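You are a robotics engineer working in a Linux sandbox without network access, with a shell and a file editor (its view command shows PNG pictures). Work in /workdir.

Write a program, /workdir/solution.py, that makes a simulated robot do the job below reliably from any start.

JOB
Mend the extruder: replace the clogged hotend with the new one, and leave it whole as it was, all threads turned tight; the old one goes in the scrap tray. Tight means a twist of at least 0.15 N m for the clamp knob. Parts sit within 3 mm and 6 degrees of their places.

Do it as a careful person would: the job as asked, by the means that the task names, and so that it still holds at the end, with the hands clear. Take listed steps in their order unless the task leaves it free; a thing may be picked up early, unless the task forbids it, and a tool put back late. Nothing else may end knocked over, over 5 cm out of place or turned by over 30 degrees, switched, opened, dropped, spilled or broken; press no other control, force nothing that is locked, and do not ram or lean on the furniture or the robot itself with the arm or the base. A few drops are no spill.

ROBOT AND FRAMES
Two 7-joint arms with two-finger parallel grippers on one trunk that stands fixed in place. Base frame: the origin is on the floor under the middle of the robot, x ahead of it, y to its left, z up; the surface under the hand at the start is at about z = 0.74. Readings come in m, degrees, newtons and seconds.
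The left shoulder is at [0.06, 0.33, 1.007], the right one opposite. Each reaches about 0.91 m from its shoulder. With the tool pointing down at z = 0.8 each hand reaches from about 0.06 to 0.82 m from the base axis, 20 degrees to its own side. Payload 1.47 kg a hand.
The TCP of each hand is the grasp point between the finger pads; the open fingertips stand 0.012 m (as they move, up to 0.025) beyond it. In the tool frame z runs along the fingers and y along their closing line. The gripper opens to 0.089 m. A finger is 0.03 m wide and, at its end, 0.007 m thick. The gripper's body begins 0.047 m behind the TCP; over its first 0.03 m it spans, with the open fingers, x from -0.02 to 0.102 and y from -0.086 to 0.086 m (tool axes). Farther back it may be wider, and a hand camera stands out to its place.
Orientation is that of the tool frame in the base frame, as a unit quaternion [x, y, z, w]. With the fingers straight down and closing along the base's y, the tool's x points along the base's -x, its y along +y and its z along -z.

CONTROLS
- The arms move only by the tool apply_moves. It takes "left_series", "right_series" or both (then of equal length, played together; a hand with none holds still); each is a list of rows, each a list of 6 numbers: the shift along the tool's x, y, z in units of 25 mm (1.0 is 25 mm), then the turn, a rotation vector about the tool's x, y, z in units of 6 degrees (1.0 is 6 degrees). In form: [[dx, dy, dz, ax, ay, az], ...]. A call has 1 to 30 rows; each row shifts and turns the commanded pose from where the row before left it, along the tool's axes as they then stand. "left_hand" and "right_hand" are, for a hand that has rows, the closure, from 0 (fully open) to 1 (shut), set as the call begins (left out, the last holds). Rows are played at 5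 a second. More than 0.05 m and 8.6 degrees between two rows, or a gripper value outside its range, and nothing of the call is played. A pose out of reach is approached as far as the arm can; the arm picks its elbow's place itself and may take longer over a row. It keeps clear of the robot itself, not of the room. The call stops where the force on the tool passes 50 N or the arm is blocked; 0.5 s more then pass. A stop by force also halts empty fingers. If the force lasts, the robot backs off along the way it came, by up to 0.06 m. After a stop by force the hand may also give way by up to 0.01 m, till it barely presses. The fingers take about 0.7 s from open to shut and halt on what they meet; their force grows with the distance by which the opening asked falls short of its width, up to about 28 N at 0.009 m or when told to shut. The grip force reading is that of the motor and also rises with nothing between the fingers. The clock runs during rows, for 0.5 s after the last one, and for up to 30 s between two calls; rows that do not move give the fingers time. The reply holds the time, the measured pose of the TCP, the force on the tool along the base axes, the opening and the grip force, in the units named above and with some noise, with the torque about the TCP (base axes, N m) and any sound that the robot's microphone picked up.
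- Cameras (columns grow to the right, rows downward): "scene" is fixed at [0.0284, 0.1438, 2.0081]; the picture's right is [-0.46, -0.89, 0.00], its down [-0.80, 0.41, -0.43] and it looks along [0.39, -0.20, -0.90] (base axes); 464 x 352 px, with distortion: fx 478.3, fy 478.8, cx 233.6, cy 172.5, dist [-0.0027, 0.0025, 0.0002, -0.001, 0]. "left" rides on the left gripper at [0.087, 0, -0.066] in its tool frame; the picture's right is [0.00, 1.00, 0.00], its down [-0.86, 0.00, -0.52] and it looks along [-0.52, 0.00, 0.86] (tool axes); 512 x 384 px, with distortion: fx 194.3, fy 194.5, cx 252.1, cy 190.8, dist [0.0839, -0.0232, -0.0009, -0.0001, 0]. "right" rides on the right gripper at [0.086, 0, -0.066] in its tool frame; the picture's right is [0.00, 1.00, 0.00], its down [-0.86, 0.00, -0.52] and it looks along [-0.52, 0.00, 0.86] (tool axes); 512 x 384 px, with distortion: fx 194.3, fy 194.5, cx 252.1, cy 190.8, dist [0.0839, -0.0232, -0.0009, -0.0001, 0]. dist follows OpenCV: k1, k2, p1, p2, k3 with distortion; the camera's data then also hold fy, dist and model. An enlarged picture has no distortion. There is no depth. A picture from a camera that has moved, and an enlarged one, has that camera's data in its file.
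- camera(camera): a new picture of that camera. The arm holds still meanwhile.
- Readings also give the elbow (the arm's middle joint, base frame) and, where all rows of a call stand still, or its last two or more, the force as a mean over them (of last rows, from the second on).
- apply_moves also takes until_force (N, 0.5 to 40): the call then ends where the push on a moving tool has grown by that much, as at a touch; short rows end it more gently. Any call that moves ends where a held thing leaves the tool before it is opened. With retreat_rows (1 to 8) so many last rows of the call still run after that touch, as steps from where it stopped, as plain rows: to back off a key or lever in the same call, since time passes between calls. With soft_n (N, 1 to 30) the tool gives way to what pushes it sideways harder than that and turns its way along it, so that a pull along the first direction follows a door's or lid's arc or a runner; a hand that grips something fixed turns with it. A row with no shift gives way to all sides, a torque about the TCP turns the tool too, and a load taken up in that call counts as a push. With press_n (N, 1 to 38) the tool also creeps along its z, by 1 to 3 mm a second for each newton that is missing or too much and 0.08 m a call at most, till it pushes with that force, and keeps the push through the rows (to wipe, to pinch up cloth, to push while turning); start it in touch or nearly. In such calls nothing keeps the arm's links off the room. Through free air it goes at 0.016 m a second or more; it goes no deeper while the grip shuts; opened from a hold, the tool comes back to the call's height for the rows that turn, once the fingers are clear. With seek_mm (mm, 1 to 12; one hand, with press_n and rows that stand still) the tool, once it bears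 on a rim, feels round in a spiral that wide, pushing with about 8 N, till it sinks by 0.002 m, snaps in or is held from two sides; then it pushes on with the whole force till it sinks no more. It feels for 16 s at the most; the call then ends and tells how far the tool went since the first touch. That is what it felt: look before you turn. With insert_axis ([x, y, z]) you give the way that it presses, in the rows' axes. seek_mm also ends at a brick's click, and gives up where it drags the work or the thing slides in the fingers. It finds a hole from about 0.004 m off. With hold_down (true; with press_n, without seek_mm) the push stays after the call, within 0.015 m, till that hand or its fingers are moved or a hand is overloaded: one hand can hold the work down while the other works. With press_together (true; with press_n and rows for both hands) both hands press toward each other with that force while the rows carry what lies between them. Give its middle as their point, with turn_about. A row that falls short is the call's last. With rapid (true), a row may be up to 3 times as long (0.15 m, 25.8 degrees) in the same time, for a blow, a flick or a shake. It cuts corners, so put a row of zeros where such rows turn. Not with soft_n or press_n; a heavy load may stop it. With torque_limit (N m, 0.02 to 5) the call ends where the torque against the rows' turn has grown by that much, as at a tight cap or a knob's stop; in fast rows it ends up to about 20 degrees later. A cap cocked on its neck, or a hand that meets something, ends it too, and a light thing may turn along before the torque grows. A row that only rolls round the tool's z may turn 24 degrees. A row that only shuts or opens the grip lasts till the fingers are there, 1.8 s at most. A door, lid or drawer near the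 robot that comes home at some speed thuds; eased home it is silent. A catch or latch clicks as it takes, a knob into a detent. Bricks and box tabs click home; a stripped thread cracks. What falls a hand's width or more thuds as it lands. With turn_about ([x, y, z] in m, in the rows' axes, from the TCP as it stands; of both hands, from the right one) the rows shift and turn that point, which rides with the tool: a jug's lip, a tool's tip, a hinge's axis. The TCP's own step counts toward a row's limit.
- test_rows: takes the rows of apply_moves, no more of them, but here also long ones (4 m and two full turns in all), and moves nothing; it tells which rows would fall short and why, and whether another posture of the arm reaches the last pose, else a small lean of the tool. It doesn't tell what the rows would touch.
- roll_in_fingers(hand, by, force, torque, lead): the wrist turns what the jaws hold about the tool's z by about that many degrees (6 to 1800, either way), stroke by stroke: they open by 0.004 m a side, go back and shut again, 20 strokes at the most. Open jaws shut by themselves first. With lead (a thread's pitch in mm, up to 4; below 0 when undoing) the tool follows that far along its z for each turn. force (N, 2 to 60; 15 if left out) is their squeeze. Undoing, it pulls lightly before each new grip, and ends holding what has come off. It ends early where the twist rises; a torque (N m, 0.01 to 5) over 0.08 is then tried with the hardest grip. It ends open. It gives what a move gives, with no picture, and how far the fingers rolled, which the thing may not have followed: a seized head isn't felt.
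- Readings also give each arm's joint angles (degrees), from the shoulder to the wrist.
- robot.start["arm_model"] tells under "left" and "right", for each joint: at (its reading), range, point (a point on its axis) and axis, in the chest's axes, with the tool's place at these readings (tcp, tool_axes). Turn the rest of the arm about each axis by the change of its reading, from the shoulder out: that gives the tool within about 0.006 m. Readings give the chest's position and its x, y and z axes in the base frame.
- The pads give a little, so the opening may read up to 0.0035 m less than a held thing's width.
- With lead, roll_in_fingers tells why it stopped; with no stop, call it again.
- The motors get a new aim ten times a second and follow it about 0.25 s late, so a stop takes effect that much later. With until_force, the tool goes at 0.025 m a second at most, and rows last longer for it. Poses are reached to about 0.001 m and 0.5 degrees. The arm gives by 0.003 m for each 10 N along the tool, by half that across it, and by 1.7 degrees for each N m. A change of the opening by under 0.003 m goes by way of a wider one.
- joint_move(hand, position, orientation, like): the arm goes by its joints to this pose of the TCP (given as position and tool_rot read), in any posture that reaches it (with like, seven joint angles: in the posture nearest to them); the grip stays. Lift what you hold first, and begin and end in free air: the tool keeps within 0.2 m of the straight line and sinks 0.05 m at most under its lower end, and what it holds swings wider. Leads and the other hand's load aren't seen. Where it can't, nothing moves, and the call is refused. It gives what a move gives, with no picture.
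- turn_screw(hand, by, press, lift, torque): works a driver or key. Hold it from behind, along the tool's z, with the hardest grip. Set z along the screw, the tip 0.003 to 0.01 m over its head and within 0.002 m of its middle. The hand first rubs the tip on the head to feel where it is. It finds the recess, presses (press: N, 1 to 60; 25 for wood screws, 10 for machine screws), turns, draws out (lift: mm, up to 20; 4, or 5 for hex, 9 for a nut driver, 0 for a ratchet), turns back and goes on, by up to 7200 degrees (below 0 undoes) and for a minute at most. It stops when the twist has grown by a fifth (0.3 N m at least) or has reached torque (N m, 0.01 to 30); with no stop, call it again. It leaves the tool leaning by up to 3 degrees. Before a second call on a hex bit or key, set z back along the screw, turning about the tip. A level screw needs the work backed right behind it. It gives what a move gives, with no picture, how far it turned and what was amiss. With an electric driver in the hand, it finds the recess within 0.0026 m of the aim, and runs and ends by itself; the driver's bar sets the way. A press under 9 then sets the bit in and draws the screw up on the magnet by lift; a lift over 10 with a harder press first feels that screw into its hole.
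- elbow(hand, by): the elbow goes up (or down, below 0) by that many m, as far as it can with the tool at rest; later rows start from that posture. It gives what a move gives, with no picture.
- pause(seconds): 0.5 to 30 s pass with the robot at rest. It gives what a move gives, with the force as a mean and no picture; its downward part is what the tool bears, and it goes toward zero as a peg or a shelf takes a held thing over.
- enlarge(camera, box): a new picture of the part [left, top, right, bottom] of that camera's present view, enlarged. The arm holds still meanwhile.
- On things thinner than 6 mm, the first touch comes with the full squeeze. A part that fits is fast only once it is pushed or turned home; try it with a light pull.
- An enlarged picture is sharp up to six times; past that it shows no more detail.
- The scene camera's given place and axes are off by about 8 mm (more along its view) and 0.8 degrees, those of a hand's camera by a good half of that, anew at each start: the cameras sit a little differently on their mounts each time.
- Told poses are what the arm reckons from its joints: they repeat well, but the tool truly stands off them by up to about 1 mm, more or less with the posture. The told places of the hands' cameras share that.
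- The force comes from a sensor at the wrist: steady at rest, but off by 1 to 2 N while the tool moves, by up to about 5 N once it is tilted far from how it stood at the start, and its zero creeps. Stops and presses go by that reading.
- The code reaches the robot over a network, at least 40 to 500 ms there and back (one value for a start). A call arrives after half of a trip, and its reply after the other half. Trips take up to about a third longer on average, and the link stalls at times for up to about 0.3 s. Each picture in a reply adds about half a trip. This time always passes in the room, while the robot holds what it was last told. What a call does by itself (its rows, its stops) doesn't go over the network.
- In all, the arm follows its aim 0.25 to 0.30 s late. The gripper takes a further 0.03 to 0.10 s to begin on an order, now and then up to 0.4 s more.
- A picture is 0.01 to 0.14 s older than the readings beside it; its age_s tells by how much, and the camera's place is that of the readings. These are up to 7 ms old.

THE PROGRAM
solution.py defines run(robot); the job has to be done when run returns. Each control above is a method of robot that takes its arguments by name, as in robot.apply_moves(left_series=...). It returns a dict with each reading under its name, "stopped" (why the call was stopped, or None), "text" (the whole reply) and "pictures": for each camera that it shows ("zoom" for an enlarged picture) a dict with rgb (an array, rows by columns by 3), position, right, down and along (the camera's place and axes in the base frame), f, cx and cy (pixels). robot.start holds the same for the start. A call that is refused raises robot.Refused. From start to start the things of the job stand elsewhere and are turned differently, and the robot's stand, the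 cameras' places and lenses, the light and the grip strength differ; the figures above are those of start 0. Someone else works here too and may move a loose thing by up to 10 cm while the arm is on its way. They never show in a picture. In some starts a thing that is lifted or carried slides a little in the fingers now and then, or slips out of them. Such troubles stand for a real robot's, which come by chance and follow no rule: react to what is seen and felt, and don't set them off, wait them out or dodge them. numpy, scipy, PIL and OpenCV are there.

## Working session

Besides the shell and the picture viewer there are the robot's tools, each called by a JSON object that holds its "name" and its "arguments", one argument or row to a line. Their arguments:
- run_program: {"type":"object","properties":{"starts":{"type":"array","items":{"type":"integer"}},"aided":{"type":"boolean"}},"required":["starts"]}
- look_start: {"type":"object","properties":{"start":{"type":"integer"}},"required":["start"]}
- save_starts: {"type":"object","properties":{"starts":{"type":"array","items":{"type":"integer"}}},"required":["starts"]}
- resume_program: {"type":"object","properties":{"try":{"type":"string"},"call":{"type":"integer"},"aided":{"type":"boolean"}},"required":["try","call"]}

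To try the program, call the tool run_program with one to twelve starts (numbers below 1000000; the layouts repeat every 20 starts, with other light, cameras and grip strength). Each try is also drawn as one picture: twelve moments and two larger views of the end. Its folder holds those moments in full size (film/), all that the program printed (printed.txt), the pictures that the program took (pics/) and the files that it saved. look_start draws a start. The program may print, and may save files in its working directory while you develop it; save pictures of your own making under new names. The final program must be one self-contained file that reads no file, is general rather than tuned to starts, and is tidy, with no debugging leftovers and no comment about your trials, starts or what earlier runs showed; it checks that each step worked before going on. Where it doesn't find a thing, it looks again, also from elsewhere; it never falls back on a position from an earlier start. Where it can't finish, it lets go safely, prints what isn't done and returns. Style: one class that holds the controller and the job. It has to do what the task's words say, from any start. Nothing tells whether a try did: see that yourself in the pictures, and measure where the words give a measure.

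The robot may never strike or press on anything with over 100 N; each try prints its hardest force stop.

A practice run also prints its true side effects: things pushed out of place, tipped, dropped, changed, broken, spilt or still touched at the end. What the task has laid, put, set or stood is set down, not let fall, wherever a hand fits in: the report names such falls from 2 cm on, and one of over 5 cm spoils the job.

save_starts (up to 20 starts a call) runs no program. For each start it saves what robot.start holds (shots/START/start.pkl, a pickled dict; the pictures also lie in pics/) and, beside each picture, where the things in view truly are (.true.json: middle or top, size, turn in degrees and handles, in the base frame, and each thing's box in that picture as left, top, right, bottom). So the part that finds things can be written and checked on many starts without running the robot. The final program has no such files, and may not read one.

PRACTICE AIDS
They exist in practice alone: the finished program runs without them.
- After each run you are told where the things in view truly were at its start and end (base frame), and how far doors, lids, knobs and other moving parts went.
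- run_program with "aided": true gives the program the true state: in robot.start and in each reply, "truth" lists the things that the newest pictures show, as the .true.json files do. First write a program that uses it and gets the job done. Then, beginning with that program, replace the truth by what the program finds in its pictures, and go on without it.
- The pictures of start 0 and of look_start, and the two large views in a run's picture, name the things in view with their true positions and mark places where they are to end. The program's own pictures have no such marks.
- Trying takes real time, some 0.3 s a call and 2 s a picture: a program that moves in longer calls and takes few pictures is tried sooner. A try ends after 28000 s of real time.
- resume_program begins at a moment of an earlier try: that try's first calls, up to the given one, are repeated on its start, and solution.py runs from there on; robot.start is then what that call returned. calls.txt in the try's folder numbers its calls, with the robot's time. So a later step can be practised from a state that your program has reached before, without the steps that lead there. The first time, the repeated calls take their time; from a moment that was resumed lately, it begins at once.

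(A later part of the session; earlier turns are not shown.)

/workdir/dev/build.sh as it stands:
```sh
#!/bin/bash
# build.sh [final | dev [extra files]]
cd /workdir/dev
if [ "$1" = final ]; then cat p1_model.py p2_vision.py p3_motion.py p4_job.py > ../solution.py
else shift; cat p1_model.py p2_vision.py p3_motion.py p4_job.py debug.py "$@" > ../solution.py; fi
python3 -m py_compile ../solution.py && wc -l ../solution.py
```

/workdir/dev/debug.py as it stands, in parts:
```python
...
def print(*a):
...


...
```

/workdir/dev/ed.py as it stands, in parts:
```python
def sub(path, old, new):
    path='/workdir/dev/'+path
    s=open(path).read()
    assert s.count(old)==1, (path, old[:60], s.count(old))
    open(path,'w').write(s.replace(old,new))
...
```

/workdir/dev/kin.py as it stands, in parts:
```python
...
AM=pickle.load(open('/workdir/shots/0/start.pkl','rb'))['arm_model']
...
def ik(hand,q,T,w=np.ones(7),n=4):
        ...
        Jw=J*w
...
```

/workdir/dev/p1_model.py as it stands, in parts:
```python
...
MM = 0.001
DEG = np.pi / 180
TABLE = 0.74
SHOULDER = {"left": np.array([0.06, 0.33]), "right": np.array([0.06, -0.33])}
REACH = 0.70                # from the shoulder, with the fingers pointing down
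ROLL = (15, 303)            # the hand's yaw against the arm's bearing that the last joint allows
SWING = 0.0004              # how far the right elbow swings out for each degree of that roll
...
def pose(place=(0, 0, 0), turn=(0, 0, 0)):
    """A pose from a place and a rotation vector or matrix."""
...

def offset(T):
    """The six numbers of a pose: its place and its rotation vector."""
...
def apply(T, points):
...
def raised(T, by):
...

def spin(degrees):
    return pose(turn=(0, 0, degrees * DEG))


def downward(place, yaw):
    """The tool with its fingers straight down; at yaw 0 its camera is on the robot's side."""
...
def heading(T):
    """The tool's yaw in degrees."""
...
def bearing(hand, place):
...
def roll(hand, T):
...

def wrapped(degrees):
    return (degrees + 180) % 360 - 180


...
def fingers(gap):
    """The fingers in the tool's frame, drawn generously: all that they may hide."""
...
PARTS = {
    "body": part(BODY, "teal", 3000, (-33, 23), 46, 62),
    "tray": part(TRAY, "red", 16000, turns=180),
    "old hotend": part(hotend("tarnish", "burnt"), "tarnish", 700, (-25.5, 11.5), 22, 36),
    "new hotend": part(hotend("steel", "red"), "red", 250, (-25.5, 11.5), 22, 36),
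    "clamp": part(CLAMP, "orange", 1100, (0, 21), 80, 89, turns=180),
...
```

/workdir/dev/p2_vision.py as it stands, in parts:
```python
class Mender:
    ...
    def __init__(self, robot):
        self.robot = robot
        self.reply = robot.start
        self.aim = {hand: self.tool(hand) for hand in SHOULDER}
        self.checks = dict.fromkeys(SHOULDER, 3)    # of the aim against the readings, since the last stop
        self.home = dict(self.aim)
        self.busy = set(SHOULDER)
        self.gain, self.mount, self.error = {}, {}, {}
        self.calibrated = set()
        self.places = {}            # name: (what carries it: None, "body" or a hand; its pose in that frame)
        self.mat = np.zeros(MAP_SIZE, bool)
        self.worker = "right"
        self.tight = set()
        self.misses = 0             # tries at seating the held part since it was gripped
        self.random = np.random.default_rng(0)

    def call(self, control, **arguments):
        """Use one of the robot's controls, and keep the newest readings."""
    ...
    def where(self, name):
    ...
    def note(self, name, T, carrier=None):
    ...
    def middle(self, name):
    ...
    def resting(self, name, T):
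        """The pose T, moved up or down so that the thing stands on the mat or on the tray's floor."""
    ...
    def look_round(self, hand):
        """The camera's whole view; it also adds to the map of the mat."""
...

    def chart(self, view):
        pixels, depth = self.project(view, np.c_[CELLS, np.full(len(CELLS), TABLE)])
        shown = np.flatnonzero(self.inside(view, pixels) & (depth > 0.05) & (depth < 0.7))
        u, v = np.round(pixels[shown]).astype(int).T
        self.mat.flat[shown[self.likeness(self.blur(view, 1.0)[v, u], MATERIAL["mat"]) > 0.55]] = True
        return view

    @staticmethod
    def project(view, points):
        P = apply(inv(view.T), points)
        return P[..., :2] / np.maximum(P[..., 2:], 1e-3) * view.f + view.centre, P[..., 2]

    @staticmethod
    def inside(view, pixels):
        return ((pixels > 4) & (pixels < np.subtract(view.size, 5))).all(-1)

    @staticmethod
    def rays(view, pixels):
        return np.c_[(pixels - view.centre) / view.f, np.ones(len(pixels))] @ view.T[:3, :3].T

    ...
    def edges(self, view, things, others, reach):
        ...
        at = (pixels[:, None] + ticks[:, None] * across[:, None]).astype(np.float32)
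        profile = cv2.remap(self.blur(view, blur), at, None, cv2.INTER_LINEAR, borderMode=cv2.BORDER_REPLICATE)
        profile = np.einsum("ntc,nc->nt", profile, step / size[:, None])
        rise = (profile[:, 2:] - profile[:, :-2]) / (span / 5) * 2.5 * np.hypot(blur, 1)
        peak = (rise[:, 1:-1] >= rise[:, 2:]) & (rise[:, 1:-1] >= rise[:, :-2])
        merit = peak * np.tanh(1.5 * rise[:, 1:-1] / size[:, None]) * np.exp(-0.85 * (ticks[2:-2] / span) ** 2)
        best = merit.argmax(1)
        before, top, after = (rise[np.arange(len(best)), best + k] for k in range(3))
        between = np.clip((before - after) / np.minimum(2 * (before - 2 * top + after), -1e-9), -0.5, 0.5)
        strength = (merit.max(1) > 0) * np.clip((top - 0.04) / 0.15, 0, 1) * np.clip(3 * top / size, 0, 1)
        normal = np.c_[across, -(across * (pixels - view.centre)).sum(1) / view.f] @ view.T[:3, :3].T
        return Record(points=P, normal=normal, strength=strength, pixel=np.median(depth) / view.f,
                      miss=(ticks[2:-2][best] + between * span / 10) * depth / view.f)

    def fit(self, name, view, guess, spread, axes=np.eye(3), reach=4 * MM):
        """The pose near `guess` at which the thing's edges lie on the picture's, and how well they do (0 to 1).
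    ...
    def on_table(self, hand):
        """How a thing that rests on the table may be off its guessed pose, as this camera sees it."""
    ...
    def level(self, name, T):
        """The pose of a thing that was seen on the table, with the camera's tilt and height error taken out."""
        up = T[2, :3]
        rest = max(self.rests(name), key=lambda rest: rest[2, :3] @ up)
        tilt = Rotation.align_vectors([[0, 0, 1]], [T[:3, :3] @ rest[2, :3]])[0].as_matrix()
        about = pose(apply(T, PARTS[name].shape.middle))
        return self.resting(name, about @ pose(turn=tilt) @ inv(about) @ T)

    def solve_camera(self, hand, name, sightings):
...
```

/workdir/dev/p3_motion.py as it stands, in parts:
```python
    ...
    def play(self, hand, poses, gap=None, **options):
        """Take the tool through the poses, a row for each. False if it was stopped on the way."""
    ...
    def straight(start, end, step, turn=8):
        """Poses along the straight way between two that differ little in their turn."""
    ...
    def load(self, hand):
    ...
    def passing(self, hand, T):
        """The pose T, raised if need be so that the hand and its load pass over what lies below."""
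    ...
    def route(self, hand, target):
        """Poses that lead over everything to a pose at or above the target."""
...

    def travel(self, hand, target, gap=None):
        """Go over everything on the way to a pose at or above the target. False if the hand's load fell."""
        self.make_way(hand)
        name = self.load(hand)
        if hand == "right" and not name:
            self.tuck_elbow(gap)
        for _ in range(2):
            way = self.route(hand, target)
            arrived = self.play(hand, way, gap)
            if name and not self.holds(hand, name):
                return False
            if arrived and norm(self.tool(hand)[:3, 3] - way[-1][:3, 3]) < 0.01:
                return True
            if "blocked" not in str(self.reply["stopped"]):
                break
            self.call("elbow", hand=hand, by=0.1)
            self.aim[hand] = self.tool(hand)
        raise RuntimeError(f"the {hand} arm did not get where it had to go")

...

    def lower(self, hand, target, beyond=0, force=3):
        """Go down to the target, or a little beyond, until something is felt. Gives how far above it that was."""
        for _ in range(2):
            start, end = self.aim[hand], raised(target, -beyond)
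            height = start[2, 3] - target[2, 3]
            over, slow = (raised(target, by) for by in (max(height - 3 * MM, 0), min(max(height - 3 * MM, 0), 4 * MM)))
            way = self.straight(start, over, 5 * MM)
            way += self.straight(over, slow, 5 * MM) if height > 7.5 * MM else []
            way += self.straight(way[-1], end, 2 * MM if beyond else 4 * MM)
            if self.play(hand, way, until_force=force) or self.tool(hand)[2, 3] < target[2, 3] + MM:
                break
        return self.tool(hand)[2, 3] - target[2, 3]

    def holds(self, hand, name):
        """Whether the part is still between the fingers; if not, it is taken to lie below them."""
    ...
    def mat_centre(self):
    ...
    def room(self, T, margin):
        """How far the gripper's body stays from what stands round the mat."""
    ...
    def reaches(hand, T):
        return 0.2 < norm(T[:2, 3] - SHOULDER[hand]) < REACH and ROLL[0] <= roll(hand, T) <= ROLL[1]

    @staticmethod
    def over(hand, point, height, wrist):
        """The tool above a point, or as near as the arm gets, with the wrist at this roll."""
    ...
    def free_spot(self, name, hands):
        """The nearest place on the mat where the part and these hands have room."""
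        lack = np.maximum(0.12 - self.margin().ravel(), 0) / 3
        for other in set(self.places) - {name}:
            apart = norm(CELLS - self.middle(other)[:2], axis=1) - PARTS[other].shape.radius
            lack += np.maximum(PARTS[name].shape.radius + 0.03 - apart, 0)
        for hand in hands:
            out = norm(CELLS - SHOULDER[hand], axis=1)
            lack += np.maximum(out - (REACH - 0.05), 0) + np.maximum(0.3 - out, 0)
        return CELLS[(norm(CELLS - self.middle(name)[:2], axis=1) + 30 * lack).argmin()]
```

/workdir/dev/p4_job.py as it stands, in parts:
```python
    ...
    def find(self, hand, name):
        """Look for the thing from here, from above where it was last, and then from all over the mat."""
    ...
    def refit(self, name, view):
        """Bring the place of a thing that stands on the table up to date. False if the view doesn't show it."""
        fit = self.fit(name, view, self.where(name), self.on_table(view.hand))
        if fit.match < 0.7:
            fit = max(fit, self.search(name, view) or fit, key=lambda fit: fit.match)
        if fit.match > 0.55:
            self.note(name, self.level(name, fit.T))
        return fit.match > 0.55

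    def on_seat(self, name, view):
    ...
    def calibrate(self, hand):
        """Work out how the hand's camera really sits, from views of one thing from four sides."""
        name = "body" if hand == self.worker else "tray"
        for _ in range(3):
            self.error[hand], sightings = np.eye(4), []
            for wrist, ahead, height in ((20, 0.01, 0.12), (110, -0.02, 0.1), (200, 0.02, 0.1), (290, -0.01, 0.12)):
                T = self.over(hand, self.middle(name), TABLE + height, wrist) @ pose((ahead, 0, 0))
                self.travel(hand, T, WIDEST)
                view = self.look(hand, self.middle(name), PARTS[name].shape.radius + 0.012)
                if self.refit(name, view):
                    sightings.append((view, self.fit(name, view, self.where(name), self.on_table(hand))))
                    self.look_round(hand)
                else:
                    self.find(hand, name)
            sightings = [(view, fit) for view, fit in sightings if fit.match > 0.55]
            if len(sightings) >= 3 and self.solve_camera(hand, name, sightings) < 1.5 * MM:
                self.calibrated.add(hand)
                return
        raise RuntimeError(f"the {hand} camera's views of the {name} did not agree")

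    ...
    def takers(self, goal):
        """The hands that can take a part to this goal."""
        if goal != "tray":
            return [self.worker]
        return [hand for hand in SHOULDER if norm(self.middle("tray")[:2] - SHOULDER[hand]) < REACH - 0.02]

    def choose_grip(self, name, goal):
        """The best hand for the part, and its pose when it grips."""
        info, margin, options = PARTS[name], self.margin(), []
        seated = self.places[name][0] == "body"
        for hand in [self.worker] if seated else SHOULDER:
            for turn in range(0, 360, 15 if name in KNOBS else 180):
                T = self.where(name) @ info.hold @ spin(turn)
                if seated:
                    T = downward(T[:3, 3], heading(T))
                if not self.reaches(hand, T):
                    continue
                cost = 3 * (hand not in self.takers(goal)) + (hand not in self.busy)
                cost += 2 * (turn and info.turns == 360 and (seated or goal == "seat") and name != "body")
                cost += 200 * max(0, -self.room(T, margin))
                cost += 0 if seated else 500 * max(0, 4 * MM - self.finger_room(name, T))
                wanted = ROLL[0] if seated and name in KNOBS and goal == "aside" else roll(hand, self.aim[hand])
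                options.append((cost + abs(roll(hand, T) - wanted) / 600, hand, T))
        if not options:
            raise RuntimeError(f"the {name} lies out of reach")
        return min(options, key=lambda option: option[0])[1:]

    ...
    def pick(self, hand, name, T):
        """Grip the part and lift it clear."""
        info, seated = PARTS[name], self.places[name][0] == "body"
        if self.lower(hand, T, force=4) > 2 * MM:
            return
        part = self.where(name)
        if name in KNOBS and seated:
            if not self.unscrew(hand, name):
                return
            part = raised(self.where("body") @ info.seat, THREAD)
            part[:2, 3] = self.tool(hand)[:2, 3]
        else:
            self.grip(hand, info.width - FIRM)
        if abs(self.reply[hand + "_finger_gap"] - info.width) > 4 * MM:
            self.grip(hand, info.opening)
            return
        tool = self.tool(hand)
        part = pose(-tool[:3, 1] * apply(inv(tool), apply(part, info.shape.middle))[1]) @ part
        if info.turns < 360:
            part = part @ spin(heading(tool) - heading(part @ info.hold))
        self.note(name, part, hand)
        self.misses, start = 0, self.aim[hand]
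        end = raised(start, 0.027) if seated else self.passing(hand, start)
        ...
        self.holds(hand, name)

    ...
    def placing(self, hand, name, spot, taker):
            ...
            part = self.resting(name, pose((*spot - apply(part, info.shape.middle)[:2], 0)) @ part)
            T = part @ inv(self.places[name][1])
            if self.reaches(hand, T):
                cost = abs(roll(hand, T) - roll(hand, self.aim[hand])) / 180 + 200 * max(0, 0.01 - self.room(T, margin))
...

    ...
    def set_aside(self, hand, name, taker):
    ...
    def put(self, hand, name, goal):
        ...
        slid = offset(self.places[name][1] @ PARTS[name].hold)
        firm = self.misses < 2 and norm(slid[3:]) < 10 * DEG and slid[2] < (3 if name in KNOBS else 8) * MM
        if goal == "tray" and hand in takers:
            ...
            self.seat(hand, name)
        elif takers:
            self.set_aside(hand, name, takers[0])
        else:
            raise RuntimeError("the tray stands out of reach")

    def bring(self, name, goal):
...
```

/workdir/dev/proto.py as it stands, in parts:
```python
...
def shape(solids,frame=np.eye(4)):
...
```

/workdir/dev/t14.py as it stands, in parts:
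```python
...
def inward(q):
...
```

```bash
cd /workdir/dev; cat ed.py; cp -r /workdir/dev /workdir/keep/dev013 2>/dev/null; cat > /tmp/e.py <<'EOF'
import sys; sys.path.insert(0,'/workdir/dev')
from ed import *
sub('p1_model.py','''"tarnish", 700, (-25.5, 11.5)''','''"tarnish", 700, (-25.5, 14.8)''')
sub('p1_model.py','''"red", 250, (-25.5, 11.5)''','''"red", 250, (-25.5, 14.8)''')
sub('p1_model.py','''ROLL = (15, 303) ''','''WRIST = 0.23                # behind the TCP; leaning the hand out lengthens the reach by way of this
ROLL = (15, 303) ''')
sub('p1_model.py','''def spin(degrees):''','''def turned(T, point, turn):
    """The pose T, turned about a point."""
    return pose(point, turn) @ pose(-point) @ T


def between(a, b):
    """The least turn that takes one direction to another."""
    return Rotation.align_vectors([b], [a])[0].as_matrix()


def spin(degrees):''')
sub('p1_model.py','''def wrapped(degrees):''','''def inward(elbow, T):
    """How far the right elbow stands inward of the upright plane through the shoulder and the tool."""
    return apply(spin(-bearing("right", T[:3, 3])), np.subtract(elbow, (*SHOULDER["right"], 0)))[1]


def wrapped(degrees):''')
sub('p2_vision.py','''        self.home = dict(self.aim)
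''','''        self.home = dict(self.aim)
        self.arm = robot.start["arm_model"]["right"]
''')
sub('p2_vision.py','''        tilt = Rotation.align_vectors([[0, 0, 1]], [T[:3, :3] @ rest[2, :3]])[0].as_matrix()
        about = pose(apply(T, PARTS[name].shape.middle))
        return self.resting(name, about @ pose(turn=tilt) @ inv(about) @ T)
''','''        tilt = between(T[:3, :3] @ rest[2, :3], (0, 0, 1))
        return self.resting(name, turned(T, apply(T, PARTS[name].shape.middle), tilt))
''')
sub('p2_vision.py','''    @staticmethod
    def rests(name):
        """The ways in which the thing may lie."""
        return [spin(yaw) for yaw in range(0, PARTS[name].turns or 1, 30)]
''','''    def rests(self, name):
        """The ways in which the thing may lie."""
        last = heading(self.where(name)) + 180 if name in self.places else 0
        half = PARTS[name].turns // 2
        return [spin(last + yaw) for yaw in range(-half, half or 1, 30)]
''')
sub('p2_vision.py','''            between = np.clip(''' if False else '''        between = np.clip(''','''        shift = np.clip(''')
sub('p2_vision.py','''ticks[2:-2][best] + between * span''','''ticks[2:-2][best] + shift * span''')

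s=open('p3_motion.py').read()
a=s.index('    def travel(self'); b=s.index('    def lower(self')
s=s[:a]+'''    def go(self, hand, target, gap=None):
        """Go over everything on the way to a pose at or above the target. False if the hand's load fell."""
        name = self.load(hand)
        for _ in range(2):
            if hand == "right":
                self.tuck_elbow(target, gap)
            way = self.route(hand, target)
            arrived = self.play(hand, way, gap)
            if name and not self.holds(hand, name):
                return False
            if arrived and norm(self.tool(hand)[:3, 3] - way[-1][:3, 3]) < 0.01:
                return True
            self.aim[hand] = self.tool(hand)
        raise RuntimeError(f"the {hand} arm did not get where it had to go")

    def travel(self, hand, target, gap=None):
        """Go to the target, with the other arm taken out of the way first."""
        for other in self.busy - {hand}:
            y = self.home[other][1, 3]
            place = np.array([0.35, 0.42, 1.05] if other == "left" else [0.32, min(y, -0.27), 1.05])
            self.go(other, downward(place, bearing(other, place) + 40))
        self.busy = {hand}
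        return self.go(hand, target, gap)

    def elbow_track(self, poses):
        """Where the right elbow would go on this way: the arm follows it by the least turns of its joints."""
        turns, track = np.subtract(self.reply["right_joint angles"], self.arm["at"]) * DEG, []
        for T in np.repeat(poses, 3, axis=0):
            link, points, axes = pose(self.reply["chest position"]), [], []
            for point, axis, turn in zip(np.array(self.arm["point"]), np.array(self.arm["axis"]), turns):
                points.append(apply(link, point))
                axes.append(link[:3, :3] @ axis)
                link = link @ turned(np.eye(4), point, axis * turn)
            tool = link @ pose(self.arm["tcp"], np.transpose(self.arm["tool_axes"]))
            J = np.c_[np.cross(axes, tool[:3, 3] - points), axes].T
            way = np.r_[(T - tool)[:3, 3], offset(T @ inv(tool))[3:]]
            turns = turns + J.T @ np.linalg.solve(J @ J.T + 1e-3 * np.eye(6), way)
            track.append(points[3])
        return np.array(track)

    def tuck_elbow(self, target, gap):
        """Swing the right elbow in, if the way to the target or a roll of the wrist there takes it toward the wall."""
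        for _ in range(3):
            way = self.route("right", target)
            track = self.elbow_track(way)
            spare = inward(track[-1], way[-1]) - SWING * (ROLL[1] - roll("right", way[-1]))
            if spare > 0 and track[:, 1].min() > SHOULDER["right"][1]:
                return
            if inward(self.reply["right_elbow"], self.aim["right"]) > 0.015:
                self.play("right", self.route("right", self.aim["right"]), gap)
                self.call("elbow", hand="right", by=-0.025)
            elif self.load("right"):
                return
            else:
                self.flip_elbow(gap)
            self.aim["right"], self.checks["right"] = self.tool("right"), 0

    def flip_elbow(self, gap):
        """Take the right elbow over to the inner side, well above the middle of the mat."""
        T = self.over("right", self.mat_centre(), TABLE + 0.2, 40)
        self.play("right", self.route("right", T), gap)
        angles = self.reply["right_joint angles"]
        like = np.array([bearing("right", T[:3, 3]) + 60, 30, -60, angles[3], 30, angles[5], angles[6] - 20])
        if angles[1] < 0:
            like[:3] = wrapped(like[0] + 180), -like[1], wrapped(like[2] + 180)
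        self.call("joint_move", hand="right", position=T[:3, 3].tolist(), like=like.tolist(),
                  orientation=Rotation.from_matrix(T[:3, :3]).as_quat().tolist())

'''+s[b:]
open('p3_motion.py','w').write(s)
sub('p3_motion.py','''        return 0.2 < norm(T[:2, 3] - SHOULDER[hand]) < REACH and ROLL[0] <= roll(hand, T) <= ROLL[1]
''','''        wrist = apply(T, (0, 0, -WRIST))[:2]
        return 0.2 < norm(wrist - SHOULDER[hand]) < REACH + 5 * MM and ROLL[0] <= roll(hand, T) <= ROLL[1]

    @staticmethod
    def leaning(hand, T, opening):
        """The pose T, leaned out about the fingertips if it lies too far off for upright fingers."""
        x, y = way = T[:2, 3] - SHOULDER[hand]
        angle = np.clip((norm(way) - REACH) / WRIST, 0, 25 * DEG)
        leaned = turned(T, apply(T, (0, 0, 0.02)), np.array([y, -x, 0]) * angle / norm(way))
        return raised(leaned, abs(leaned[2, 1] - T[2, 1]) * opening / 2)
''')
sub('p3_motion.py','''np.maximum(out - (REACH - 0.05), 0) + np.maximum(0.3 - out, 0)''','''np.maximum(out - (REACH - 0.1), 0) + np.maximum(0.36 - out, 0)''')

sub('p4_job.py','''        """Bring the place of a thing that stands on the table up to date. False if the view doesn't show it."""''',
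'''        """Bring the place of a thing that stands on the table up to date. Gives the fit, or None if it isn't seen."""''')
sub('p4_job.py','''        if fit.match > 0.55:
            self.note(name, self.level(name, fit.T))
        return fit.match > 0.55
''','''        if fit.match < 0.55:
            return None
        self.note(name, self.level(name, fit.T))
        return fit
''')
sub('p4_job.py','''                if self.refit(name, view):
                    sightings.append((view, self.fit(name, view, self.where(name), self.on_table(hand))))
                    self.look_round(hand)
                else:
                    self.find(hand, name)
            sightings = [(view, fit) for view, fit in sightings if fit.match > 0.55]
''','''                fit = self.refit(name, view)
                if fit:
                    sightings.append((view, self.fit(name, view, fit.T, self.on_table(hand))))
                    self.look_round(hand)
                else:
                    self.find(hand, name)
            sightings = [(view, fit) for view, fit in sightings if fit.match > 0.55]
''')
sub('p4_job.py','''        return [hand for hand in SHOULDER if norm(self.middle("tray")[:2] - SHOULDER[hand]) < REACH - 0.02]
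''','''        away = {hand: norm(self.middle("tray")[:2] - SHOULDER[hand]) for hand in SHOULDER}
        return [hand for hand in SHOULDER if away[hand] < REACH + 0.01] or [min(away, key=away.get)]
''')
sub('p4_job.py','''                if seated:
                    T = downward(T[:3, 3], heading(T))
                if not''','''                T = downward(T[:3, 3], heading(T)) if seated else self.leaning(hand, T, info.opening)
                if not''')
sub('p4_job.py','''                cost += 200 * max(0, -self.room(T, margin))
''','''                cost += 200 * max(0, -self.room(T, margin)) + 12 * norm(T[2, :2])
''')
sub('p4_job.py','''        part = pose(-tool[:3, 1] * apply(inv(tool), apply(part, info.shape.middle))[1]) @ part
''','''        middle, closing = apply(part, info.shape.middle), tool[:3, 1]
        part = pose(-closing * apply(inv(tool), middle)[1]) @ turned(part, middle, between(closing * (1, 1, 0), closing))
''')
sub('p4_job.py','''            T = part @ inv(self.places[name][1])
            if self.reaches''','''            T = self.leaning(hand, part @ inv(self.places[name][1]), PARTS[name].opening)
            if self.reaches''')
sub('p4_job.py','''norm(slid[3:]) < 10 * DEG''','''norm(slid[3:]) < 5 * DEG''')
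sub('p4_job.py','''        elif takers:
            self.set_aside(hand, name, takers[0])
        else:
            raise RuntimeError("the tray stands out of reach")
''','''        else:
            self.set_aside(hand, name, takers[0])
''')
EOF
python3 /tmp/e.py && ./build.sh dev; grep -n "make_way" *.py
```

```text
def sub(path, old, new):
    path='/workdir/dev/'+path
    s=open(path).read()
    assert s.count(old)==1, (path, old[:60], s.count(old))
    open(path,'w').write(s.replace(old,new))
def between(path, a, b, new):
    path='/workdir/dev/'+path
    s=open(path).read()
    assert s.count(a)==1, (path,a,s.count(a))
    i=s.index(a); j=s.index(b,i+1)
    open(path,'w').write(s[:i]+new+s[j:])
1408 ../solution.py
```

```bash
cd /workdir/dev; cat > /tmp/e.py <<'EOF'
import sys; sys.path.insert(0,'/workdir/dev')
from ed import *
sub('p3_motion.py','''                self.play("right", self.route("right", self.aim["right"]), gap)
''','''                self.play("right", self.straight(self.aim["right"], self.passing("right", self.aim["right"]), 0.02))
''')
sub('p3_motion.py','''                return True
            self.aim[hand] = self.tool(hand)
''','''                return True
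            if not arrived and "blocked" not in self.reply["stopped"]:
                break
            self.aim[hand] = self.tool(hand)
''')
EOF
python3 /tmp/e.py && ./build.sh dev; export OMP_NUM_THREADS=1 OPENBLAS_NUM_THREADS=1; cat > t15.py <<'EOF'
from kin import *
m,v,tr=load('/workdir/runs/013_start37/v081r.pkl'); m.arm=AM['right']
T=downward((.392,-.2455,.8236),heading(m.aim['right'])-15)
t=time.time(); way=m.route('right',T); tr=m.elbow_track(way); print(len(way),time.time()-t,tr[0],tr[-1],inward(tr[0],way[0]),inward(tr[-1],way[-1]))
for d in (0.69,0.71,0.75,0.8):
    for yaw in (0,90,180):
        T=m.leaning('right',downward((0.06+d,-0.33,0.772),yaw+20),0.036); print(d,yaw,T[:3,3].round(3),T[:3,2].round(2),m.reaches('right',T),ik('right',[0,50,0,50,0,80,140-yaw],T,n=60)[1].round(4),ik('right',[0,50,0,50,0,80,140-yaw],raised(T,.066),n=60)[1].round(4))
EOF
python3 t15.py
```

```text
1410 ../solution.py
5 0.0068035125732421875 [ 0.13025087 -0.27724608  1.29146796] [ 0.06927848 -0.39330885  1.2977072 ] 0.03243706192590992 -0.06364140937842203
0.69 0 [ 0.75  -0.33   0.772] [ 0.  0. -1.] True 0.0 0.0
0.69 90 [ 0.75  -0.33   0.772] [ 0.  0. -1.] True 0.0 0.0
0.69 180 [ 0.75  -0.33   0.772] [ 0.  0. -1.] True 0.0 0.0
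0.71 0 [ 0.769 -0.33   0.772] [ 0.04  0.   -1.  ] True 0.0 0.0
0.71 90 [ 0.769 -0.33   0.773] [ 0.04  0.   -1.  ] True 0.0 0.0
0.71 180 [ 0.769 -0.33   0.772] [ 0.04  0.   -1.  ] True 0.0 0.0
0.75 0 [ 0.806 -0.33   0.773] [ 0.22  0.   -0.98] True 0.0 0.0
0.75 90 [ 0.806 -0.33   0.775] [ 0.22  0.   -0.98] True 0.0 0.0
0.75 180 [ 0.806 -0.33   0.773] [ 0.22  0.   -0.98] True 0.0 0.0
0.8 0 [ 0.852 -0.33   0.773] [ 0.42  0.   -0.91] True 0.0 0.0
0.8 90 [ 0.852 -0.33   0.777] [ 0.42  0.   -0.91] True 0.0 0.0
0.8 180 [ 0.852 -0.33   0.773] [ 0.42  0.   -0.91] True 0.0 0.0
```

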